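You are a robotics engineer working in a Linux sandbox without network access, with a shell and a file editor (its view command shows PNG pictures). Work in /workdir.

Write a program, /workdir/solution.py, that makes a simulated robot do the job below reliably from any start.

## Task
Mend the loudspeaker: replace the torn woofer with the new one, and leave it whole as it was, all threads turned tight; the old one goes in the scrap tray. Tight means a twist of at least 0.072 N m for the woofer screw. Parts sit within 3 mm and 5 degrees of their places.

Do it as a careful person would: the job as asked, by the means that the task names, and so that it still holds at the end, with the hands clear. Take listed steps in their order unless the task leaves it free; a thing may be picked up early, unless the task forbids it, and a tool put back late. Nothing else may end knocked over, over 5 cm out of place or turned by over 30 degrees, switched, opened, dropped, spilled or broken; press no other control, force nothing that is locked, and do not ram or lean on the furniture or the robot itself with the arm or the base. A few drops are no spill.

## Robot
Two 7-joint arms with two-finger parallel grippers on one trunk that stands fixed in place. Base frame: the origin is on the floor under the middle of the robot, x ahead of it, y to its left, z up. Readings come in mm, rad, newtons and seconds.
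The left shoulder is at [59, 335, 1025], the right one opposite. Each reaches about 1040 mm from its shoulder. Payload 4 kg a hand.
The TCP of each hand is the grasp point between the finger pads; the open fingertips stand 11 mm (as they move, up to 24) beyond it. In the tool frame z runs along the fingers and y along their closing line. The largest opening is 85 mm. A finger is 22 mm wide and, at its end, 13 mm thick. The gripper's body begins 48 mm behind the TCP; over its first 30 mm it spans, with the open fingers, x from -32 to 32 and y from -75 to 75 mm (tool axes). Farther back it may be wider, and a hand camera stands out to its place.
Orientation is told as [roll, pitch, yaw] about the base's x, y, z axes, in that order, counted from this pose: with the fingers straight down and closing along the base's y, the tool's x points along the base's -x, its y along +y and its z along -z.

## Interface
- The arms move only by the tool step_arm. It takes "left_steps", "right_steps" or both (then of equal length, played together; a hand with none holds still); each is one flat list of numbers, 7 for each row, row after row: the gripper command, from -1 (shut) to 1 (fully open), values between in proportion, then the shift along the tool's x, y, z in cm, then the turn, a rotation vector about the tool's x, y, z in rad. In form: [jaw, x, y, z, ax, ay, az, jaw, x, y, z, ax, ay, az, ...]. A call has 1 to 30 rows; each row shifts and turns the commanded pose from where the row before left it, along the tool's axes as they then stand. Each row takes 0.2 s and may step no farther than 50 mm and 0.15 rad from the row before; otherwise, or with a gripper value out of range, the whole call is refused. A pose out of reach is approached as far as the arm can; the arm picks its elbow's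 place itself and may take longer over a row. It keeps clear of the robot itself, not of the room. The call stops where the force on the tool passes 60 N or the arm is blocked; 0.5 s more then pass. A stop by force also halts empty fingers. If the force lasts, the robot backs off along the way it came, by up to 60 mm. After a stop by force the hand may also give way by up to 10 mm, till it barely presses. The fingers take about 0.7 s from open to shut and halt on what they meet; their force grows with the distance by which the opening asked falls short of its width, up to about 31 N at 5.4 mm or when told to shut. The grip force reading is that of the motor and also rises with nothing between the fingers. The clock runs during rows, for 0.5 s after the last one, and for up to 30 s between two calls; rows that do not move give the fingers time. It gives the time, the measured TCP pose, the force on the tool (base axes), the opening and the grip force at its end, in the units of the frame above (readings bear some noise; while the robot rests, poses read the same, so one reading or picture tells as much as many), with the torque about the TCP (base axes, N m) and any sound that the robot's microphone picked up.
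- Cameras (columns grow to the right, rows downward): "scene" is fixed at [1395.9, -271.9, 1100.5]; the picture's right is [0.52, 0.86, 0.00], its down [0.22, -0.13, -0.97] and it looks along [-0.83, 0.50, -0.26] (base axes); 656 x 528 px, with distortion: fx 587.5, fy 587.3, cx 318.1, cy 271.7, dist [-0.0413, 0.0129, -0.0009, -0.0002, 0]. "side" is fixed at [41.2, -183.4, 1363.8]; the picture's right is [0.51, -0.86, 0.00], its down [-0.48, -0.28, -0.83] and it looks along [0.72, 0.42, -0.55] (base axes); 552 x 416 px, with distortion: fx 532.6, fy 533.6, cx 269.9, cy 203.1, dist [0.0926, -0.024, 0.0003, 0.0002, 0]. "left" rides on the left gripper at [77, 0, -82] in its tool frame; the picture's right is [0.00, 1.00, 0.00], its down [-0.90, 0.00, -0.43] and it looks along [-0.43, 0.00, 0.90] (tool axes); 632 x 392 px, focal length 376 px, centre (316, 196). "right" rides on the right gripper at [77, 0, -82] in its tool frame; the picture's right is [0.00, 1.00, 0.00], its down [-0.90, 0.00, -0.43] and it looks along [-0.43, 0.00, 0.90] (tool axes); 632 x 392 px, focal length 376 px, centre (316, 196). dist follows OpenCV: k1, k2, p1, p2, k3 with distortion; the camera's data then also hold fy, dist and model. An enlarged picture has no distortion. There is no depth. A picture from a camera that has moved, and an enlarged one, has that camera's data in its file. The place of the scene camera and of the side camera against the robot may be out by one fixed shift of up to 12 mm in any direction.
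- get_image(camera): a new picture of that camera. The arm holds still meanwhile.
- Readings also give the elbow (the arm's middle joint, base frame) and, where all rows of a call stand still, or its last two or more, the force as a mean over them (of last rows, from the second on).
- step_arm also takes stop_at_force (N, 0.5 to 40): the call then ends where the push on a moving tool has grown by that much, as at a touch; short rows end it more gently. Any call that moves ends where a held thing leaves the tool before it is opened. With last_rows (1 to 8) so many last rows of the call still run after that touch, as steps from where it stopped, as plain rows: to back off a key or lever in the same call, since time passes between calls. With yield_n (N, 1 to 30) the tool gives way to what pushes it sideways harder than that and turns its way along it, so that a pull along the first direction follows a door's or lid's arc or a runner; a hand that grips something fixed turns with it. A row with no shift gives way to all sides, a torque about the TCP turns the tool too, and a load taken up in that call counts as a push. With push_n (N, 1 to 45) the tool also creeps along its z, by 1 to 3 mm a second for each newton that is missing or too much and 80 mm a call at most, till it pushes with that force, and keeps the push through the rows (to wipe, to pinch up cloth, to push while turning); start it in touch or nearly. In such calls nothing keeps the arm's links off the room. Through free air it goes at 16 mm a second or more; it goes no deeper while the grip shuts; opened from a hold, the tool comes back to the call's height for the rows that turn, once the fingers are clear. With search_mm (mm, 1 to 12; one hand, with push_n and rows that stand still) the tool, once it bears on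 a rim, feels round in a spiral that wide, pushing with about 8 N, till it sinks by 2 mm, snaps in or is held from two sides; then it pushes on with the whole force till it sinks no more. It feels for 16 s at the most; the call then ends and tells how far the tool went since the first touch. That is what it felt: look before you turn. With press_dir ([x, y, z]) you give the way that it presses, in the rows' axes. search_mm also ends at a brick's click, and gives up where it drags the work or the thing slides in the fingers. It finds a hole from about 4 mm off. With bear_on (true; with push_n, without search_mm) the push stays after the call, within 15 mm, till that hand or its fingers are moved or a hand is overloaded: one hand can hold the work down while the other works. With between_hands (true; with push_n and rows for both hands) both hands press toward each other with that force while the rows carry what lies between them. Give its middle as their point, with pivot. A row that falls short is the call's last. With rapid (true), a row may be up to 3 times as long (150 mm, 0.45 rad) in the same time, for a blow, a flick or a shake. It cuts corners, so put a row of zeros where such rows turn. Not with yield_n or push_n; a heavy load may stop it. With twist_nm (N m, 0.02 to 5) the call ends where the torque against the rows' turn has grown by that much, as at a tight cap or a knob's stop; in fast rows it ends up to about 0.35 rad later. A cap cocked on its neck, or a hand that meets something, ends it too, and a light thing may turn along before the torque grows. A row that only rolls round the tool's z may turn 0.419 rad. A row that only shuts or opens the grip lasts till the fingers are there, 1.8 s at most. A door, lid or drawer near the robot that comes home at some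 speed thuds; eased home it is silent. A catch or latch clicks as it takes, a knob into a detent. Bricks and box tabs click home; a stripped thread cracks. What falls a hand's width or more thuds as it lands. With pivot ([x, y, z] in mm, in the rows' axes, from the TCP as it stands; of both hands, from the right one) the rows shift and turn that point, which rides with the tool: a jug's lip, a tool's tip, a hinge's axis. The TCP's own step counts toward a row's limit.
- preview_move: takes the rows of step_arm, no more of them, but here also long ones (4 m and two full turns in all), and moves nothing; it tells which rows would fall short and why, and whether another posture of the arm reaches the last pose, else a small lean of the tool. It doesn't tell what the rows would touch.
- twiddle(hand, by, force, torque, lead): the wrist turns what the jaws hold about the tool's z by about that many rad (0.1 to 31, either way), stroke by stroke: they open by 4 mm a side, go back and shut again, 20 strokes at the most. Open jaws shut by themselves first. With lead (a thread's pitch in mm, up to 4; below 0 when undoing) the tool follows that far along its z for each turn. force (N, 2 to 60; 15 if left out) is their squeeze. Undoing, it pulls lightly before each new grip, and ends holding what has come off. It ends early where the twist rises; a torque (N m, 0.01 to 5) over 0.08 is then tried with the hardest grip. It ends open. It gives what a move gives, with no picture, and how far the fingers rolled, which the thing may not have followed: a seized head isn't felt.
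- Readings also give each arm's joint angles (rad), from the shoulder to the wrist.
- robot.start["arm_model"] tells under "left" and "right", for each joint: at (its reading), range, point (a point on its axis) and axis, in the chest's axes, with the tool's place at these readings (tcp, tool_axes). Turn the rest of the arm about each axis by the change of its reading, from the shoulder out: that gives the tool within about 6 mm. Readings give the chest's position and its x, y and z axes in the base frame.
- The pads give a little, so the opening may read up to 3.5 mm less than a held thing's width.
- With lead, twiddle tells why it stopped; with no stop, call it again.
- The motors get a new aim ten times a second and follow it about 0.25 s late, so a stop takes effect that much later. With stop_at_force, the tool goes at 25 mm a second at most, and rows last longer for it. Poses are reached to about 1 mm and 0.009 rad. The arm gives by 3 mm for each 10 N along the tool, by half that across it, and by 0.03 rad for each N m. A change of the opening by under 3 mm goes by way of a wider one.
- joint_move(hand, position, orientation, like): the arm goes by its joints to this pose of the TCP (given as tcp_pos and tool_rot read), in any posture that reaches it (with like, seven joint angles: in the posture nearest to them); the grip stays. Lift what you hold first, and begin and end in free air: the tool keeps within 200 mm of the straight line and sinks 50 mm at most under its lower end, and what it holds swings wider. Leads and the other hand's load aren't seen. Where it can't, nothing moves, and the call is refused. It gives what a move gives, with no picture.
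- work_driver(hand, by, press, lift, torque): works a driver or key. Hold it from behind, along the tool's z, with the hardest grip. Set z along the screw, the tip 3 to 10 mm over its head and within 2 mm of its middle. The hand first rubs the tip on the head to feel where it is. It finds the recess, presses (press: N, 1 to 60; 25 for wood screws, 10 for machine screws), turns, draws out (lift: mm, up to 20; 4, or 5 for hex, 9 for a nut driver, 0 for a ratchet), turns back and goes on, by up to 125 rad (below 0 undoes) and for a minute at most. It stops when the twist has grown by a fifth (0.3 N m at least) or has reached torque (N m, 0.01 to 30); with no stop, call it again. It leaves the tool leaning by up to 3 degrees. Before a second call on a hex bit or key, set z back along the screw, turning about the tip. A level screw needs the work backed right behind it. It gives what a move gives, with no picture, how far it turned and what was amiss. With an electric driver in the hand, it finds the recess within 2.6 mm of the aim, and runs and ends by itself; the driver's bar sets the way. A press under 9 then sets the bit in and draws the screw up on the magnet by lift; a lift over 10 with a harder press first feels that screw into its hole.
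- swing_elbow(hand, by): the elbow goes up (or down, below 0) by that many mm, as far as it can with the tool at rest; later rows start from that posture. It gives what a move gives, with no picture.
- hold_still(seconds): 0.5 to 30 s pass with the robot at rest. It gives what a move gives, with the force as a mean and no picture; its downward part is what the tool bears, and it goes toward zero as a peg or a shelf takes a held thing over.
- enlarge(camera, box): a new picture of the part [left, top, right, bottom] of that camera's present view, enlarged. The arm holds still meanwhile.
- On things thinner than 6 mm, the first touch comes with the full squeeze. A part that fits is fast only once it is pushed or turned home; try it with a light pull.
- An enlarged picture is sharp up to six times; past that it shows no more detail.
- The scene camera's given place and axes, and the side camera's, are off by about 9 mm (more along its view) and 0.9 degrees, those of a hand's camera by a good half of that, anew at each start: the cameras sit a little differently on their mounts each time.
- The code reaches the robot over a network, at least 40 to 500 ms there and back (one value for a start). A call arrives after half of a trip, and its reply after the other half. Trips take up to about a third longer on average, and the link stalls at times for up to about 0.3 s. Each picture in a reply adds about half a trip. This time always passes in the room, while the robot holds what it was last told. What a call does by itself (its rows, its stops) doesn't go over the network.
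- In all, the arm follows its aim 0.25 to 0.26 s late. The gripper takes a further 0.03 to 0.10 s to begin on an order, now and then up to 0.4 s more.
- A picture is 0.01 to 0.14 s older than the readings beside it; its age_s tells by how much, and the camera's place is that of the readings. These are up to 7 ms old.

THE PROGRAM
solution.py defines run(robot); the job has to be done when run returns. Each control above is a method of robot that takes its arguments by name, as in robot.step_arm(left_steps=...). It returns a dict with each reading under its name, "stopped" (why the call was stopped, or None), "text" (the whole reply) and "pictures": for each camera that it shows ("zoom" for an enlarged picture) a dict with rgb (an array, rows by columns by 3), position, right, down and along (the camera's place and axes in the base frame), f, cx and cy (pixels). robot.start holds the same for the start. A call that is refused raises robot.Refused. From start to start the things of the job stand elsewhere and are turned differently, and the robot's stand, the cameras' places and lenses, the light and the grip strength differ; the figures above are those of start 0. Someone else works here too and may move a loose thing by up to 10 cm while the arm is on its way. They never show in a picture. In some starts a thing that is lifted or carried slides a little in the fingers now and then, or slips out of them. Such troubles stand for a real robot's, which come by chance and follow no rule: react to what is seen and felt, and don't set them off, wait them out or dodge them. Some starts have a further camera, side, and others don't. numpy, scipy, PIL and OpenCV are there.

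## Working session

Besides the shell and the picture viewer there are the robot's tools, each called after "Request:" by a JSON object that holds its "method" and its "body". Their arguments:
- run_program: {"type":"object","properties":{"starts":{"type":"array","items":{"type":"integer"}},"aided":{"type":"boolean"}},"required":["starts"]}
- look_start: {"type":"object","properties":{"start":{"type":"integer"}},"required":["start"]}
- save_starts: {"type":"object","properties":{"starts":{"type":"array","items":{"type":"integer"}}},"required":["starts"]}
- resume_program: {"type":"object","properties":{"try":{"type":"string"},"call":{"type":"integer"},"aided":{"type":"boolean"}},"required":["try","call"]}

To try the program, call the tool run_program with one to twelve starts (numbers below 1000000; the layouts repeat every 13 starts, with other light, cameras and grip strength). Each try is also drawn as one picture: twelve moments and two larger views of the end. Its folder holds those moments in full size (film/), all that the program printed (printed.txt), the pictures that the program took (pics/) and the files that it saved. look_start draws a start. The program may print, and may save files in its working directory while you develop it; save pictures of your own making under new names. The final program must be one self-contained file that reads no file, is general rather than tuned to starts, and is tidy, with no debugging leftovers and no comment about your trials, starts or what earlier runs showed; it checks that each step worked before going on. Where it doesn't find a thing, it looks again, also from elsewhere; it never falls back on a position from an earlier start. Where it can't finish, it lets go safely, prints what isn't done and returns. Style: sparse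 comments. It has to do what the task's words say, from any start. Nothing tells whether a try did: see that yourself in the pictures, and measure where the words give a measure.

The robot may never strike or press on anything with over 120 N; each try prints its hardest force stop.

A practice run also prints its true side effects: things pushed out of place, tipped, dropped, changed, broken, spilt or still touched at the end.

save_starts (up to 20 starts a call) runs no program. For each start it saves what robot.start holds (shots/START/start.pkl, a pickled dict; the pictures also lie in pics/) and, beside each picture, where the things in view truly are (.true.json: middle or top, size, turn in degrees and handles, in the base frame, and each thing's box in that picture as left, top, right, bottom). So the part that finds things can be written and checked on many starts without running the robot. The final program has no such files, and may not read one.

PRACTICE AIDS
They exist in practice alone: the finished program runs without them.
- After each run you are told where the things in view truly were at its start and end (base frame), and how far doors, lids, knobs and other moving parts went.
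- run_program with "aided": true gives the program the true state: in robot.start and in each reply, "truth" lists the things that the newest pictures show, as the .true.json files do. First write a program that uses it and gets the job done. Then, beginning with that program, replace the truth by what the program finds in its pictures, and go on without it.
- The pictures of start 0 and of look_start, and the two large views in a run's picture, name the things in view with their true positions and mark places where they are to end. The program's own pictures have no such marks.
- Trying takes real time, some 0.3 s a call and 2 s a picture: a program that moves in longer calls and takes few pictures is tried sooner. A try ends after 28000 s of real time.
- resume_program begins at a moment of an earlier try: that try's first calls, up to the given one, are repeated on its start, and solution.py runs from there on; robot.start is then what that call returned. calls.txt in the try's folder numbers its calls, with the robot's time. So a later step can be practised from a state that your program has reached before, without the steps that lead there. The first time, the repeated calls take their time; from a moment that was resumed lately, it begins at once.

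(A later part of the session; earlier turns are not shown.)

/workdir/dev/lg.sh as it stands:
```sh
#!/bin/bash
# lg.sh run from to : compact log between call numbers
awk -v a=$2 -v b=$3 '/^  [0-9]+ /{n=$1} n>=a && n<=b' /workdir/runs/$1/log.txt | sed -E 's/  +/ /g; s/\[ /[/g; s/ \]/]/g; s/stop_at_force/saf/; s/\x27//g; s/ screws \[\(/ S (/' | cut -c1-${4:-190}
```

```bash
cd /workdir; dev/lg.sh 028_start68 27 200 200 | grep -v "get_image\|^$\|settle\|enlarge" | sed -E 's/ F \[/ [/' | head -130
```

```text
# search CABINET [682.8 102.32 869.95] -0.2 sup 0.76
 28 48 find_cabinet l 8 [659.9 137.9 1029.9] [0.8 -0.4 0.1] Tz 0.0 w 85.2 j 1.02 2.48 
# cabinet [682.12 102.57 869.95] -0.19 sup 0.73 err [0.12 0.57 -0.05] 0.0 S ([-39.0, -39.7, -2.9], 0), ([-39.2, 38.3, -2.9], 0), ([39.0, -39.4, -2.9], 0), ([38.8, 38.6, -2.9], 0)]
 30 50 straddle/find_cabinet l 4 [659.8 137.7 1030.] [0. 0. -0.6] Tz 0.0 w 85.2 j 1.02 2.48 
# cabinet [682.11 102.6 869.95] -0.19 sup 0.73 err [0.11 0.6 -0.05] 0.0 S ([-39.0, -39.7, -2.9], 0), ([-39.2, 38.3, -2.9], 0), ([39.0, -39.5, -2.9], 0), ([38.8, 38.5, -2.9], 0)]
 32 53 straddle/screw_stands/look_at_screw l 7 [720.3 63.3 907.5] [-0.5 -0.2 0.5] Tz 0.02 w 23.9 j 0.94 2.44 
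# head [0.75 -0.06] true (array([0.02, -0.47, 0.05]), 0, 0.0)
 34 55 straddle l 5 [720.3 63.7 909.9] [0. -0.4 0.4] Tz 0.02 w 19.6 j 0.27 2.42 
# put miss [-0.64 -0.04 -0.72]
 35 57 straddle l 5 {saf: 4} [720.6 63.5 898.4] [0.2 -1. -0.4] Tz -0.02 w 19.6 j 0.33 2.42 
 36 58 straddle l 2 [720.5 63.4 896.] [0.4 0.3 0.4] Tz 0.01 w 19.6 j 0.34 2.41 
 37 59 straddle l 2 [720.6 63.6 897.] [-0.1 0.5 0.2] Tz 0.02 w 19.6 j 0.33 2.41 
# put miss [-0.34 -0.14 0.38]
 38 60 l 1 [720.7 63.5 897.3] [-0.2 0.3 -0.2] Tz 0.0 w 15.6 j 0.33 2.42 
 39 61 l 2 [720.7 63.5 897.4] [0.4 -0.6 -0.6] Tz 0.03 w 15.6 j 0.33 2.42 
 40 62 l 1 [721.3 63.9 898.8] [0.4 -0.1 2.8] Tz 0.01 w 0.1 j 0.33 2.41 
 41 64 l 5 [721.1 64.1 898.8] [0.5 0.3 3.4] Tz -0.03 w 0.1 j 0.32 2.32 
 42 66 l 4 [721. 64. 898.7] [0.4 1.6 2.8] Tz 0.03 w 0.1 j 0.32 2.32 
# TORQUE [-0.01 0. 0.03] 22.1
 43 68 l 5 [721.1 64.2 898.7] [-0.2 0.1 4.] Tz -0.01 w 0.1 j 0.30 2.22 
 44 69 l 4 [721.1 64.2 898.7] [-0.5 0.8 3.8] Tz 0.01 w 0.1 j 0.30 2.22 
# TORQUE [0. -0.02 0.01] 22.6
 45 71 l 5 [720.9 64.2 898.7] [-1.3 1.7 4.1] Tz -0.03 w 0.1 j 0.30 2.12 
 46 72 l 4 [721. 64.2 898.7] [-1.1 1.2 4.7] Tz -0.03 w 0.1 j 0.30 2.12 
# TORQUE [0.01 0.03 -0.03] 21.4
 47 74 l 5 [720.9 64.3 898.8] [-1. 2.3 3.5] Tz 0.01 w 0.1 j 0.31 2.02 
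 48 76 l 4 [721. 64.1 898.8] [-0.9 0.9 4.5] Tz -0.04 w 0.1 j 0.31 2.02 
# TORQUE [0. 0.01 -0.04] 21.9
 49 77 withdraw l 1 [721.1 63.9 896.5] [0.6 -0.8 -0.6] Tz -0.01 w 20.0 j 0.32 2.02 
 50 78 withdraw l 3 [720.1 63.7 922.] [-0.6 0. 0.2] Tz 0.0 w 20.0 j 0.19 2.03 
 51 80 undo/straddle/find_cabinet l 10 [719.8 64. 940.9] [0.3 0. 0.3] Tz -0.01 w 20.0 j 0.02 2.05 !! [left hand out of reach, approached as far as the arm can: row 2 (row 2: joint 4 at its end (1 is
 52 82 undo/straddle/find_cabinet l 7 [659.1 137.7 1031.1] [0.5 -0.2 0.3] Tz 0.01 w 20.0 j 1.02 2.46 
# cabinet [682.21 102.25 869.95] -0.22 sup 0.74 err [0.21 0.25 -0.05] 0.0 S ([-39.1, -39.4, -2.9], 0), ([-39.4, 38.6, -2.9], 0), ([38.9, -39.1, -2.9], 0), ([38.6, 38.9, -2.9], 0)]
 54 85 undo/straddle/screw_stands/look_at_screw l 7 [720.3 63.4 908.] [-0.9 -0.4 0.1] Tz 0.03 w 23.9 j 0.92 2.43 
# head [0.79 -0.01] true (array([-0.06, -0.1 , 0.05]), 0, -1.0)
 56 87 undo/straddle l 5 [720.4 64.1 909.5] [0.3 -0.4 -0.7] Tz 0.0 w 19.9 j 0.26 2.42 
# put miss [-0.64 0.68 -1.13]
 57 89 undo/straddle l 5 {saf: 4} [720.3 63.9 897.9] [0.1 0.2 0.3] Tz 0.01 w 19.9 j 0.32 2.41 
 58 90 undo/straddle l 2 [721.1 63.5 896.4] [0.3 0.4 -0.4] Tz -0.01 w 19.9 j 0.31 2.41 
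# put miss [0.06 0.08 -0.23]
 59 91 undo l 1 [720.6 63.6 896.6] [0.7 -0.3 0.9] Tz -0.02 w 15.9 j 0.35 2.41 
 60 92 undo l 2 [720.6 63.6 896.8] [0.8 0.1 0.4] Tz -0.01 w 15.9 j 0.35 2.41 
 61 94 undo l 1 [720.8 63.5 898.6] [0.5 0.9 3.2] Tz -0.01 w 0.0 j 0.34 2.41 
 62 95 undo/withdraw l 1 [720.8 63.5 896.6] [-0.5 0.6 0.2] Tz 0.02 w 20.3 j 0.35 2.41 
 63 96 undo/withdraw l 3 [720.3 64. 921.3] [0.4 -0.8 -0.1] Tz 0.01 w 20.3 j 0.24 2.42 
 64 99 screw_stands/look_at_screw l 7 [719.8 62.3 912.6] [0.1 -0.6 -0.1] Tz 0.03 w 24.1 j 0.92 2.43 
# head [-4.91 -0.58] true (array([-0.06, -0.1 , -4.95]), 0, -7.0)
# loose None
 66 101 tighten/straddle/find_cabinet l 7 [660.3 137.7 1030.4] [-1.2 -0.3 0.5] Tz 0.01 w 24.1 j 1.01 2.46 
# cabinet [682.11 102.15 869.95] -0.20 sup 0.74 err [0.11 0.15 -0.05] 0.0 S ([-39.0, -39.3, -2.9], 0), ([-39.2, 38.7, -2.9], 0), ([39.0, -39.0, -2.9], 0), ([38.8, 39.0, -2.9], 0)]
 68 104 tighten/straddle/screw_stands/look_at_screw l 7 [719.3 63.6 911.8] [-0.3 -0.2 0.6] Tz 0.02 w 24.1 j 0.93 2.43 
# head [-4.77 -0.59] true (array([0.03, -0.02, -4.95]), 0, -7.0)
 70 106 tighten/straddle l 5 [720.8 63.8 910.2] [-0.6 0.5 -0.8] Tz -0.01 w 19.7 j 0.25 2.42 
# put miss [0.58 0.47 -0.39]
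 71 108 tighten/straddle l 5 {saf: 4} [720.3 63.3 899.3] [-0.7 0. 0.5] Tz 0.03 w 19.7 j 0.31 2.41 
 72 109 tighten/straddle l 2 [720.2 63.4 897.6] [0.2 -0.5 -0.4] Tz 0.0 w 19.7 j 0.32 2.41 
 73 110 tighten/straddle l 2 [720.3 63.1 896.8] [0.6 0.1 0.1] Tz 0.01 w 19.7 j 0.32 2.41 
# put miss [0.08 -0.23 0.21]
 74 111 tighten l 1 [720.3 63.1 896.9] [0.2 0.4 0.1] Tz 0.01 w 16.1 j 0.32 2.41 
 75 117 tighten l 13 [719.5 63.1 897.9] [0.1 0.8 0.8] Tz -0.01 w 16.1 j 0.36 -2.22 
 76 118 tighten l 1 [719.7 63. 898.9] [-0.3 -1. 0.6] Tz -0.01 w 0.1 j 0.36 -2.22 
 77 119 tighten/withdraw l 1 [719.6 62.8 897.4] [0.9 -0.9 -0.7] Tz 0.04 w 20.0 j 0.36 -2.22 
 78 120 tighten/withdraw l 3 [719.2 63.3 923.7] [0.1 0.7 -0.2] Tz 0.0 w 20.0 j 0.23 -2.25 
 79 123 tighten/straddle/find_cabinet l 30 [717.6 64.4 952.] [0.5 0.3 -0.4] Tz -0.01 w 20.0 j 0.03 -2.29 !! [left hand out of reach, approached as far as the arm can: row 1 (row 1: joint 4 at its en
 80 130 tighten/straddle/find_cabinet l 30 [670.8 123.1 1014.3] [-0.8 -0.6 -0.6] Tz -0.01 w 20.0 j 0.93 1.60 
 81 132 tighten/straddle/find_cabinet l 8 [659.8 137.2 1029.3] [0.9 0.2 0.3] Tz 0.06 w 20.0 j 1.02 2.44 
# cabinet [682.21 102.19 869.95] -0.17 sup 0.73 err [0.21 0.19 -0.05] 0.0 S ([-39.1, -39.3, -2.9], 0), ([-39.3, 38.7, -2.9], 0), ([38.9, -39.1, -2.9], 0), ([38.7, 38.9, -2.9], 0)]
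 83 135 tighten/straddle/screw_stands/look_at_screw l 7 [720.6 62.2 911.1] [0.3 -0.4 0.6] Tz 0.0 w 24.0 j 0.91 2.42 
# head [-4.88 -0.75] true (array([-0.1 , -0.08, -4.95]), 0, -7.0)
 85 137 tighten/straddle l 5 [719.8 63.3 910.1] [0.3 0.5 -0.2] Tz 0.02 w 20.0 j 0.29 2.41 
# put miss [-0.54 -0.09 -0.49]
 86 139 tighten/straddle l 5 {saf: 4} [719.4 63.3 898.2] [-0.2 0.5 -0.8] Tz -0.02 w 20.0 j 0.35 2.40 
 87 140 tighten/straddle l 2 [720. 64.2 896.4] [-0.3 0.2 0.3] Tz -0.01 w 20.0 j 0.35 2.40 
 88 141 tighten/straddle l 2 [720.4 62.7 896.6] [0.2 1.3 -0.1] Tz 0.0 w 20.0 j 0.34 2.40 
 89 142 tighten/straddle l 2 [720.8 63.4 896.4] [0.3 0.6 -0.1] Tz -0.02 w 20.0 j 0.29 2.41 
 90 143 tighten/straddle l 2 [720. 63.6 896.6] [-0.2 0.9 -0.1] Tz -0.01 w 20.0 j 0.35 2.40 
# put miss [-0.34 0.21 0.01]
 91 145 tighten l 1 [720.1 63.6 896.6] [-0.6 0.5 -0.3] Tz 0.01 w 15.9 j 0.35 2.40 
 92 151 tighten l 13 [720.5 63.7 898.] [-0.4 -0.4 -0.6] Tz -0.01 w 15.9 j 0.34 -2.21 
 93 152 tighten l 1 [720.4 63.3 898.7] [0.4 -0.6 1.7] Tz -0.01 w 0.0 j 0.34 -2.21 
 94 153 tighten/withdraw l 1 [720.2 63.7 897.8] [-0.2 -0.3 0.1] Tz 0.02 w 20.4 j 0.35 -2.21 
 95 154 tighten/withdraw l 3 [719.8 63.5 922.8] [0.9 0.1 0.1] Tz 0.01 w 20.4 j 0.21 -2.25 
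 96 157 tighten/straddle/find_cabinet l 30 [717.1 64.6 951.7] [-0.8 -0.3 0.3] Tz 0.01 w 20.4 j 0.03 -2.29 !! [left hand out of reach, approached as far as the arm can: row 1 (row 1: joint 4 at its e
 97 164 tighten/straddle/find_cabinet l 30 [671.4 124. 1014.4] [0. 0.4 0.4] Tz -0.02 w 20.4 j 0.93 1.62 
 98 166 tighten/straddle/find_cabinet l 8 [660.4 137.2 1029.6] [0.9 0.1 0.4] Tz -0.02 w 20.4 j 1.02 2.47 
# cabinet [682.01 102.39 869.95] -0.20 sup 0.72 err [0.01 0.39 -0.05] 0.0 S ([-38.9, -39.5, -2.9], 0), ([-39.1, 38.5, -2.9], 0), ([39.1, -39.3, -2.9], 0), ([38.9, 38.7, -2.9], 0)]
 100 169 tighten/straddle/screw_stands/look_at_screw l 7 [720.7 62.3 912.1] [-0.2 -0.7 -0.2] Tz 0.02 w 24.0 j 0.92 2.44 
# head [-4.5 -0.93] true (array([0.13, -0.25, -4.95]), 0, -7.0)
 102 171 tighten/straddle l 5 [720. 62.8 909.7] [-0.5 -0.6 0.3] Tz -0.01 w 20.1 j 0.27 2.42 
# put miss [-0.13 -0.76 -0.88]
 103 173 tighten/straddle l 5 {saf: 4} [720.4 63.1 898.2] [-0.1 -0.7 0.] Tz 0.02 w 20.1 j 0.33 2.41 
 104 174 tighten/straddle l 2 [720.9 63.8 896.1] [-0.1 0. -0.7] Tz 0.0 w 20.1 j 0.33 2.41 
 105 175 tighten/straddle l 2 [720.9 63.7 896.3] [0. -0.1 -0.3] Tz 0.05 w 20.1 j 0.33 2.41 
 106 176 tighten/straddle l 2 [720. 63.9 897.] [-0.1 0.2 0.1] Tz 0.0 w 20.1 j 0.34 2.41 
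# put miss [-0.13 0.34 0.42]
 107 178 tighten l 1 [720. 63.9 897.] [-0.3 0.3 0.2] Tz -0.01 w 15.8 j 0.34 2.41 
 108 184 tighten l 13 [720.3 63.5 897.] [-0.5 -0.3 0.6] Tz -0.01 w 15.8 j 0.36 -2.21 
 109 185 tighten l 1 [719. 63.6 899.] [-2.5 0.6 19.6] Tz 0.06 w 0.0 j 0.36 -2.20 
 110 186 tighten/withdraw l 1 [719. 63.3 896.5] [0.3 1.5 0.8] Tz -0.01 w 19.9 j 0.37 -2.20 
 111 187 tighten/withdraw l 3 [718.9 63.3 921.] [0. 0.9 -0.4] Tz 0.01 w 19.9 j 0.25 -2.23 
PRINT not done: a screw did not come tight
```

```bash
cd /workdir && wc -l src/*.py && cat src/c_arm.py
```

```text
   94 src/a_geo.py
  169 src/b_vis.py
  103 src/c_arm.py
  457 src/d_job.py
  823 total
class Arm:
    def __init__(self, robot, side, shoulder, lowest_yaw):
        self.robot, self.side, self.shoulder, self.lowest_yaw = robot, side, shoulder, lowest_yaw
        self.reading, self.jaw = robot.start, 1.0
        self.aim = self.pose()

    def read(self, name):
        return np.array(self.reading[self.side + '_' + name], float)

    def pose(self):
        return self.read('tcp_pos'), Rotation.from_euler('xyz', self.read('tool_rot')).as_matrix() @ FLIP

    def at(self, point):
        position, R = self.pose()
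        return position + R @ point

    def rows(self, way, step, turn):
        (position, R), rows = self.aim, []
        for goal, Q in way:
            Q = R if Q is None else Q
            (yaw, swing), (new_yaw, new_swing) = (yaw_and_swing(M, self.lowest_yaw) for M in (R, Q))
            angle = abs(new_yaw - yaw) + np.linalg.norm(new_swing - swing)
            count = int(np.ceil(max(1, np.linalg.norm(goal - position) / step, angle / turn)))
            for t in np.arange(1, count + 1) / count:
                N = rot(swing + t * (new_swing - swing)) @ rot((yaw + t * (new_yaw - yaw)) * UP) @ FLIP
                rows.append([self.jaw, *(R.T @ (goal - position) / count / 10), *rotvec(R.T @ N)])
                R = N
            position = np.array(goal, float)
        self.aim = position, R
        return rows

    def play(self, way=(), step=40, turn=0.14, rest=1, **options):
        """Run through the poses of way; tells why the arm stopped early, if it did."""
        rows = self.rows(way, step, turn) + [[self.jaw, 0, 0, 0, 0, 0, 0]] * rest
        for first in range(0, len(rows), 30):
            steps = [float(v) for row in rows[first:first + 30] for v in row]
            self.reading = self.robot.step_arm(**{self.side + '_steps': steps}, **options)
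            stopped = self.reading['stopped'] or ('out of reach' if 'out of reach' in self.reading['text'] else None)
            if stopped:
                self.aim = self.pose()
                if 'left the tool' in stopped:
                    raise Slipped('the hand lost what it held')
                return stopped
        return None

    def go(self, *way, step=40, turn=0.14, trust=0.3, slack=15):
        goal = way[-1][0], next((R for _, R in way[::-1] if R is not None), self.aim[1])
        stopped = self.play(way, step, turn)
        if stopped == 'out of reach':
            stopped = self.play([goal], step)
        position, R = self.pose()
        miss, tilt = position - goal[0], rotvec(R @ goal[1].T)
        if stopped and (stopped != 'out of reach' or np.linalg.norm(miss) > slack):
            raise Trouble(f'the {self.side} arm did not get there: {stopped}')
        if stopped or np.linalg.norm(miss) > 2.5 or np.linalg.norm(tilt) > 0.015:
            trust = 1.0
        self.aim = goal[0] + trust * miss, rot(trust * tilt) @ goal[1]

    def put(self, point, target, R, within=0.5, tries=4):
        for _ in range(tries):
            self.go((target - R @ point, R), step=15, trust=0.5)
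            miss = self.at(point) - target
            if np.hypot(*miss[:2]) < within and abs(miss[2]) < 2 * within:
                return

    def feel(self, shift, force, step):
        """Shift till something is touched; tells whether it was."""
        return bool(self.play([(self.aim[0] + shift, None)], step, stop_at_force=force))

    def rise(self, by, step=15):
        self.go((self.aim[0] + by * UP, None), step=step)

    def above(self, point, z):
        """The waypoint straight up that brings point to the height z, unless it is higher already."""
        position, R = self.aim
        return position + max(0.0, z - (position + R @ point)[2]) * UP, None

    def turned(self, point, angle, turn):
        """The waypoints, turn apart, that turn the hand about the vertical through point."""
        position, R = self.aim
        count = int(np.ceil(abs(angle) / turn))
        turns = [rot(angle * k / count * UP) @ R for k in range(1, count + 1)]
        return [(position + R @ point - Q @ point, Q) for Q in turns]

    def set_jaw(self, width):
        self.jaw = width / 42.5 - 1

    def grip(self, width, rest=4):
        self.set_jaw(width)
        self.play(rest=rest)
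        return self.read('width')

    def regrip(self, pose):
        """Open, roll to that pose and shut again; tells whether a screw's head is between the fingers."""
        self.grip(16, 1)
        self.go(pose, turn=0.4)
        return 7 < self.grip(0, 1) < 10.5

    def twist(self, pose, turn):
        """Roll to that pose; tells whether the twist of a tight screw came up on the way."""
        return 'torque' in (self.play([pose], turn=turn, rest=0, twist_nm=PROOF_TWIST) or '')
```

```bash
cd /workdir && cat src/d_job.py
```

```text
class Job:
    LOOKOUTS = [(0, 0), (0, -150), (-110, -40), (130, -20), (0, 130), (130, -170), (-110, -190)]
    CALIBRATION = [(15, 0, 0, 280, 316, 90), (15, 15, 0, 175, 316, 120), (15, -20, 0, 200, 500, 70),
                   (60, 0, 20, 280, 110, 90), (100, 15, 0, 190, 130, 100), (100, -20, 0, 280, 316, 230),
                   (150, 0, -20, 270, 530, 110), (190, 10, 0, 165, 316, 60), (190, -20, 0, 260, 200, 170)]
    HEAD_IN_HAND = np.array([4.5, 0.0, 17.5])
    HELPER_REST = np.array([350.0, -430.0, 1150.0]), attitude(0.3)
    HAND_REST = np.array([430.0, 200.0, 1150.0]), attitude(0.3)

    def __init__(self, robot):
        self.robot = robot
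        self.hand, self.helper = Arm(robot, 'left', SHOULDER, -0.9), Arm(robot, 'right', SHOULDER * [1, -1, 1], -0.4)
        self.mount, self.table = np.zeros(9), 740.0
        self.holding = self.cabinet = None
        self.leftmost = self.hand.aim[0][1] + 70

    # Looking

    def picture(self):
        return View(self.robot.get_image(camera='left')['pictures']['left'], self.mount)

    def enlarged(self, point, reach):
        position, R = self.hand.pose()
        v = (CAMERA_AXES.T @ (R.T @ (point - position) - CAMERA_AT) - self.mount[:3]) @ rot(self.mount[3:6])
        half = np.clip(reach * 376 / v[2], 33, 196)
        column, row = np.clip([316, 196] + 376 * v[:2] / v[2], half, [632 - half, 392 - half])
        box = [int(column - half), int(row - half), int(column + half), int(row + half)]
        return View(self.robot.enlarge(camera='left', box=box)['pictures']['zoom'], self.mount)

    @staticmethod
    def viewpoint(point, R, distance, column=316, row=120):
        """The hand's pose from which point shows at that pixel."""
        ray = CAMERA_AXES @ [(column - 316) / 376, (row - 196) / 376, 1]
        return point - R @ (CAMERA_AT + distance * ray / np.linalg.norm(ray)), R

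    def travel(self, pose, point=FINGERTIPS, clear=255, slack=15):
        """Go to a pose with point at least that high above the table on the way."""
        z = self.table + clear
        position, R = pose
        over = position + max(0.0, z - (position + R @ point)[2]) * UP
        self.hand.go(self.hand.above(point, z), (over, R), pose, slack=slack)

    def overhead(self, point, lean=15, turn=0.0):
        """An attitude with the camera on the far side, from where it looks nearly straight down."""
        toward = radial(point) + turn
        return attitude(toward + np.pi, lean * DEG, toward)

    def scan(self, name, near, height, find):
        """Look from one place after another round near, till find gives the thing's place."""
        for dx, dy in self.LOOKOUTS:
            middle = np.array([near[0] + dx, min(near[1] + dy, self.leftmost), self.table + height])
            far = apart(middle, SHOULDER)
            if far > 730 and height < CABINET_HEIGHT:
                pose = self.viewpoint(middle, self.overhead(middle, 28), 350)
            else:
                R = attitude(radial(middle) + 0.5, max(-15, (far - 520) / 10) * DEG)
                pose = self.viewpoint(middle, R, 480 - 0.75 * height, row=150)
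            self.travel(pose, slack=200)
            place = find(self.picture(), middle)
            if place:
                return place
        raise Trouble(f'{name} is nowhere to be seen')

    def scan_for(self, name, near, height, outline, yaws, grain, enough):
        def find(view, middle):
            place = view.search(outline, middle, 330 - 0.6 * height, yaws, grain)
            return place if place.support > enough else None

        return self.scan(name, near, height, find)

    def spot(self, view, outline, place, enough, yaws, grain=2.0):
        """The place in view of a thing last seen at place, which may have been moved since; else None."""
        found = view.settle(outline, place, (4, 1.5, 1))
        if found.support < enough:
            found = view.search(outline, place.origin, 130, yaws, grain)
        return found if found.support >= enough else None

    def find_cabinet(self, outline=CABINET, overhead=False):
        yaws = np.arange(0, 360, 6) * DEG
        for attempt in range(4):
            if self.cabinet is None or attempt > 1 and not self.holding:
                self.cabinet = self.scan_for('the loudspeaker', (620, 70), CABINET_HEIGHT, outline, yaws, 3, 0.4)
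            middle = self.cabinet.at(0, 40)
            R = self.overhead(middle) if overhead else attitude(radial(middle) + 0.5, 14 * DEG)
            self.travel(self.viewpoint(middle, R, 250 + 40 * attempt), clear=CABINET_HEIGHT + 70, slack=60)
            view = self.picture()
            found = self.spot(view, outline, self.cabinet, 0.4, yaws)
            if found:
                moved, self.cabinet = apart(found.origin, self.cabinet.origin), found
                if moved < 25:
                    return view
        raise Trouble('the loudspeaker cannot be made out')

    def cabinet_stayed(self, view):
        found = view.settle(BOX, self.cabinet, (4, 1.5, 1))
        return found.support > 0.07 and apart(found.origin, self.cabinet.origin) < 3

    def find_driver(self):
        """The driver stands in its block and shows a white cross on its red top."""
        def find(view, middle):
            rgb, points = view.from_above(middle, 260, 1.0)
            red = np.nan_to_num(rgb[..., 0] - 1.7 * rgb[..., 1] - 10) > 0
            ring = np.float32([[9 < np.hypot(x, y) < 13 for x in range(-13, 14)] for y in range(-13, 14)])
            pale = np.nan_to_num(rgb[..., 1])
            score = cv2.blur(pale, (5, 5)) - cv2.filter2D(pale, -1, ring / ring.sum())
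            score *= cv2.filter2D(np.float32(red), -1, ring / ring.sum()) > 0.9
            if score.max() < 30:
                return None
            best = points.reshape(-1, 3)[score.argmax()]
            place = self.enlarged(best, 35).search(CROSS, best, 8, np.arange(0, 90, 15) * DEG, 0.5)
            return place if place.support > 0.7 else None

        return self.scan('the electric driver', (370, 190), DRIVER_HEIGHT, find).origin

    def calibrate(self):
        """Find the camera's true seat and the table's height from several views of the cross on the driver."""
        for _ in range(3):
            self.mount = np.zeros(9)
            cross, sights, offsets = self.find_driver(), [], []
            for yaw, tilt, roll, distance, column, row in self.CALIBRATION:
                R = Rotation.from_euler('xyz', [roll, -tilt, yaw], degrees=True).as_matrix() @ FLIP
                self.hand.go(self.viewpoint(cross, R, distance, column, row), slack=60)
                view = self.enlarged(cross, 35)
                offsets.append(self.hand.pose()[0] - view.tcp)
                place = view.search(CROSS, cross, 25, np.arange(0, 90, 15) * DEG, 0.5)
                if place.support > 0.7:
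                    sights.append((view, (view.pixel(place.origin) - view.centre) / view.f))

            def misses(n):
                seen = [((n[6:] - v.eye) @ v.axes - n[:3]) @ rot(n[3:6]) for v, _ in sights]
                errors = [p[:2] - slope * p[2] for p, (_, slope) in zip(seen, sights)]
                return np.concatenate(errors + [n[:3] / 40, n[3:6] / 0.08])

            result = least_squares(misses, [0, 0, 0, 0, 0, 0, *cross], x_scale='jac')
            if len(sights) >= 8 and abs(result.fun[:-6]).max() < 0.7:
                self.mount = np.append(result.x[:6], np.median(offsets, 0))
                self.table = result.x[8] + self.mount[8] - DRIVER_HEIGHT
                return
        raise Trouble("the hand's camera could not be calibrated")

    # Moving

    def get_ready(self):
        """Both arms go to rest with their elbows up, the right one first."""
        for arm, (position, _), bearing in (self.helper, self.HELPER_REST, 0.3), (self.hand, self.HAND_REST, 0.35):
            arm.go(arm.above(np.zeros(3), 1130))
            arm.reading = self.robot.joint_move(hand=arm.side, position=position.tolist(), orientation=[0.0, 0.0, 0.3],
                                                like=[bearing, 0.3, 0, 1.3, 0, 1.5, 2.4])
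            arm.aim = arm.pose()

    def feed(self, point, goal, R, start, slack, offsets, force, within):
        """Lower a held thing's point to goal, trying a little aside wherever it stops short."""
        hand, height = self.hand, start
        for offset in offsets:
            hand.put(point, goal + offset + height * UP, R, within)
            hand.feel(-(height + 1) * UP, force, 1.2)
            short = hand.at(point)[2] - goal[2]
            if short < slack:
                return True
            height = short + 2
            hand.rise(2.5)
        return False

    # The screws

    def screw_attitude(self, head):
        """Beside the tweeter on the near side, the camera is swung away from the tool block."""
        x, y, _ = self.cabinet.local(head)
        return attitude(radial(head) + (1.2 if x < 0 and y > 60 else 0.5), 17 * DEG)

    def see_head(self, head, reach=6):
        """The top of an upright screw, if one shows within reach of that place."""
        view = self.enlarged(head, 14 + reach)
        rgb, points = view.from_above(head, reach + 4, 0.15)
        grey = cv2.GaussianBlur(np.nan_to_num(rgb.mean(2)), (0, 0), 1.5)
        radius = 0.15 * np.hypot(*np.mgrid[-24:25, -24:25])
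        rim = cv2.erode(grey, np.uint8(abs(radius - 3.25) < 0.15))
        recess = cv2.filter2D(grey, -1, (radius < 2.3) / np.sum(radius < 2.3))
        score = (rim - recess) / (rim + recess + 20) * (np.linalg.norm(points - head, axis=2) < reach)
        found = view.settle(SCREW_HEAD, Place(points.reshape(-1, 3)[score.argmax()], 0), (0.3, 0.2))
        return found.origin if score.max() + 0.3 * found.support > 0.24 else None

    def look_at_screw(self, spot, reach):
        """Hover over that spot of the cabinet; gives the screw's top as it shows at the spot's height, or None."""
        self.hand.set_jaw(24)
        head = self.cabinet.at(*spot)
        R = self.screw_attitude(head)
        self.travel((head + 14 * UP - R @ self.HEAD_IN_HAND, R), clear=CABINET_HEIGHT + 45)
        return self.see_head(head, reach)

    def screw_stands(self, corner, height):
        """The screw's top, if it is at that height: seen at a slant, any other would show beside the hole."""
        head = self.look_at_screw((*corner, height), 9)
        return head if head is not None and apart(head, self.cabinet.at(*corner)) < 2 else None

    def straddle(self, corner, height):
        """Set the open fingers of an upright hand round a screw; gives that arm and its two poses for strokes."""
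        self.find_cabinet()
        head = self.screw_stands(corner, height)
        foot = level(self.cabinet.at(*corner) if head is None else head, self.cabinet.origin[2] + FLANGE)
        arm = min(self.hand, self.helper, key=lambda arm: max(UPRIGHT_REACH, apart(foot, arm.shoulder)))
        lean, toward = max(0.0, apart(foot, arm.shoulder) - UPRIGHT_REACH) / HAND_LENGTH, radial(foot, arm.shoulder)
        low, high = attitude(toward + 0.7, lean, toward), attitude(toward + 0.7 + STROKE, lean, toward)
        position = foot + 20 * lean * UP - 25 * low[:, 2]
        arm.set_jaw(20)
        if arm is self.helper:
            self.travel(self.HAND_REST)
            arm.go((position + 90 * UP, low))
        arm.put(np.zeros(3), position + 14 * UP, low, 1.0, 2)
        if arm.feel(-12 * UP, 4, 3):
            return self.withdraw(arm)
        arm.put(np.zeros(3), position, low, 0.4)
        return arm, (position, low), (position + PITCH * STROKE / (2 * np.pi) * UP, high)

    def withdraw(self, arm):
        arm.grip(20, 1)
        arm.rise(25)
        if arm is self.helper:
            arm.go((arm.aim[0] + 70 * UP, None), self.HELPER_REST)

    def undo(self, corner, strokes):
        work = self.straddle(corner, TIGHT_HEAD)
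        if work:
            arm, low, high = work
            for _ in range(strokes):
                if not arm.regrip(low):
                    break
                arm.play([high], turn=0.4, rest=0)
            self.withdraw(arm)

    def tighten(self, corner):
        """Run the screw down till the twist rises, then prove that twist in a slow stroke."""
        for _ in range(3):
            work, tight = self.straddle(corner, LOOSE_HEAD), False
            if not work:
                continue
            arm, low, high = work
            for _ in range(12):
                if not arm.regrip(high):
                    break
                if arm.twist(low, 0.4) and arm.regrip(low):
                    position, R = low
                    tight = arm.twist((position, R @ rot(0.45 * UP)), 0.03)
                    if tight:
                        break
            self.withdraw(arm)
            if tight and self.screw_stands(corner, TIGHT_HEAD) is not None:
                return
        raise Trouble('a screw did not come tight')

    def pick_screw(self, spot):
        """Take the upright screw whose top is near that spot of the cabinet; gives its tip in the hand's axes."""
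        hand = self.hand
        for attempt in range(6):
            self.find_cabinet()
            head = self.look_at_screw(spot, min(6 + 3 * attempt, 15))
            if head is None:
                continue
            R = self.screw_attitude(head)
            hand.put(self.HEAD_IN_HAND, head + 10 * UP, R, 1.5, 2)
            if hand.feel(-8 * UP, 3, 3):
                continue
            hand.put(self.HEAD_IN_HAND, head, R, 0.7)
            if 7.5 < hand.grip(0) < 10.5:
                self.holding = 'screw'
                position, R = hand.pose()
                tip = R.T @ (head - SCREW_LENGTH * UP - position) * [1, 0, 1]
                caught = hand.feel(12 * UP, 6, 3)
                if caught:
                    hand.play(hand.turned(tip, 0.9, 0.08))
                    caught = hand.feel(12 * UP, 6, 3)
                if not caught:
                    hand.go(hand.above(tip, self.cabinet.origin[2] + 22), step=15)
                    return tip
            self.release_screw()
        raise Trouble('a screw could not be picked up')

    def carry_screw(self, tip, goal):
        """Bring the screw's tip over goal; gives the tip as it sits in the hand there."""
        hand, R = self.hand, self.screw_attitude(goal)
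        self.travel((level(goal, self.cabinet.origin[2] + 8) - R @ tip, R), tip, CABINET_HEIGHT + 22)
        expected = hand.at(tip) + SCREW_LENGTH * UP
        head = self.see_head(expected)
        self.cabinet_stayed(self.picture())
        if head is None or hand.read('width') < 3:
            raise Slipped('the screw is not in the hand as it should be')
        return tip

    def release_screw(self):
        self.hand.grip(24)
        self.holding = None
        self.hand.rise(14, 7)

    def park_screw(self, corner):
        """Stand the undone screw on the cabinet, beside the tweeter; gives the spot of its top."""
        hand = self.hand
        tip = self.pick_screw((*corner, LOOSE_HEAD))
        spot = self.cabinet.at(*PARKING[corner])
        tip = self.carry_screw(tip, spot)
        hand.put(tip, spot + 2 * UP, self.screw_attitude(spot), 1.5, 2)
        hand.feel(-4 * UP, 1.5, 0.7)
        self.release_screw()
        head = self.see_head(spot + SCREW_LENGTH * UP)
        if head is None:
            raise Slipped('the screw did not stay upright')
        return self.cabinet.local(head)

    def insert_screw(self, spot, corner):
        for _ in range(3):
            tip = self.pick_screw(spot)
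            goal = self.cabinet.at(*corner, LOOSE_HEAD - SCREW_LENGTH)
            tip = self.carry_screw(tip, goal)
            if not self.feed(tip, goal, self.screw_attitude(goal), 9, 1.5, around(0.8, 13), 1.5, 0.4):
                raise Trouble('a screw did not go into its hole')
            self.release_screw()
            head = self.see_head(goal + SCREW_LENGTH * UP)
            if head is not None and apart(head, goal) < 1.8:
                return
            spot = (*corner, LOOSE_HEAD + 3)
        raise Trouble('a screw does not sit in its hole')

    # The woofers

    def lift_woofer(self, outline, place, yaws, attitude_for):
        """Take a woofer by its plug; gives its middle and axes in the hand's axes."""
        hand = self.hand
        for attempt in range(5):
            R = attitude_for(place)
            hand.set_jaw(34)
            self.travel((place.at(z=36 + 60 * (attempt % 2)) - R @ FINGERTIPS, R))
            found = self.spot(self.picture(), outline, place, 0.45, yaws)
            if not found:
                if attempt:
                    place = self.scan_for('the woofer', place.origin, place.origin[2] - self.table, outline, yaws, 2, 0.7)
                continue
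            moved, place = apart(found.origin, place.origin), found
            if moved > 6:
                continue
            R = attitude_for(place)
            hand.go((place.at(z=24) - R @ FINGERTIPS, R), step=15)
            if hand.feel(-20 * UP, 4, 4):
                continue
            hand.put(FINGERTIPS, place.at(z=2), R, 0.6, 3)
            if not 16 < hand.grip(0) < 23:
                hand.grip(34)
                continue
            self.holding = 'woofer'
            position, R = hand.pose()
            held = R.T @ (place.origin - position), R.T @ place.R
            if hand.feel(12 * UP, 14, 3):
                raise Trouble('the woofer does not come free')
            hand.rise(50, 10)
            return held
        raise Trouble('the woofer could not be taken')

    def measure_woofer(self, view, held):
        origin, R, support = view.settle_free(WOOFER, *view.in_room(*held), (5, 1.5, 0.7), 0.05)
        if support < 0.4:
            raise Slipped('the woofer is not in the hand as it should be')
        return view.in_hand(origin, R)

    def carry(self, point, target, R):
        z = self.table + CABINET_HEIGHT + SCREW_LENGTH + WOOFER_HEIGHT + 18
        self.hand.go(self.hand.above(point, z), (level(target, z) - R @ point, R), step=25)

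    def release_woofer(self):
        self.hand.grip(34)
        self.holding = None
        self.hand.rise(45)

    def scrap_old_woofer(self):
        hand, yaws = self.hand, np.arange(0, 90, 6) * DEG
        tray = self.scan_for('the scrap tray', self.cabinet.origin + [190, -20, 0], TRAY_HEIGHT, TRAY, yaws, 3, 0.45)
        self.find_cabinet(overhead=True)
        old = Place(self.cabinet.at(z=FLANGE), self.cabinet.yaw)
        held = self.lift_woofer(CONE, old, [old.yaw], lambda place: self.overhead(place.origin, 28))
        for _ in range(3):
            goal = level(tray.origin - 18 * heading(radial(tray.origin)), self.table + TRAY_FLOOR + WOOFER_HEIGHT)
            R = self.overhead(goal, 28)
            self.carry(held[0], goal, R)
            hand.go((goal + 70 * UP - R @ held[0], R), step=25)
            found = self.spot(self.picture(), TRAY, tray, 0.25, yaws, 3)
            if found and apart(found.origin, tray.origin) < 15:
                break
            tray = found or tray
        else:
            raise Trouble('the scrap tray cannot be made out')
        hand.feel(-62 * UP, 4, 5)
        hand.feel(-14 * UP, 3, 2)
        self.release_woofer()
        if self.picture().search(CONE, goal, 40, [0], 1.0).support < 0.35:
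            raise Trouble('the torn woofer is not seen in the tray')

    def fit_new_woofer(self):
        hand, yaws = self.hand, np.arange(0, 90, 6) * DEG
        self.find_cabinet(OPEN_CABINET, overhead=True)
        new = self.scan_for('the new woofer', self.cabinet.origin - [220, 50, 0], WOOFER_HEIGHT, WOOFER, yaws, 2, 0.7)
        toward = radial(self.cabinet.origin)

        def attitude_for(place):
            turn = wrap(self.cabinet.yaw - place.yaw, np.pi / 2)
            return attitude(toward - turn + np.pi, 15 * DEG, toward - turn)

        held = self.lift_woofer(WOOFER, new, yaws, attitude_for)
        nominal = attitude(toward + np.pi, 15 * DEG, toward)

        def square(held):
            axis = nominal @ held[1][:, 0]
            yaw = np.arctan2(axis[1], axis[0])
            return rot((yaw + wrap(self.cabinet.yaw - yaw, np.pi / 2)) * UP) @ held[1].T

        for _ in range(4):
            self.carry(held[0], self.cabinet.origin, square(held))
            view = self.picture()
            held = self.measure_woofer(view, held)
            found = self.spot(view, BOX, self.cabinet, 0.25, self.cabinet.yaw + np.arange(-30, 31, 5) * DEG)
            if not found or apart(found.origin, self.cabinet.origin) > 2:
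                self.cabinet = found or self.cabinet
                continue
            goal, R = self.cabinet.at(z=FLANGE), square(held)
            hand.put(held[0], goal + (WOOFER_HEIGHT + 5) * UP, R, 1.0, 2)
            if hand.feel((6 - WOOFER_HEIGHT) * UP, 3, 4):
                continue
            if self.feed(held[0], goal, R, 5, 1.2, around(0.8, 5), 3, 0.4):
                break
        else:
            raise Trouble('the new woofer did not go into its seat')
        self.release_woofer()
        view = self.find_cabinet(overhead=True)
        cone = view.settle(CONE, Place(self.cabinet.at(z=FLANGE), 0))
        if cone.support < 0.6 or apart(cone.origin, self.cabinet.origin) > 2:
            raise Trouble('the new woofer does not sit in its place')

    def mend(self):
        self.get_ready()
        self.calibrate()
        self.find_cabinet()
        for corner in CORNERS:
            self.undo(corner, 8)
        parked = [self.park_screw(corner) for corner in PARKING]
        self.scrap_old_woofer()
        self.fit_new_woofer()
        for corner in reversed(PARKING):
            self.insert_screw(parked.pop(), corner)
        for corner in CORNERS:
            self.tighten(corner)
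        self.find_cabinet()
        self.hand.rise(60)


def run(robot):
    job = Job(robot)
    try:
        job.mend()
        print('done')
    except (Trouble, robot.Refused) as trouble:
        print('not done:', trouble)
```

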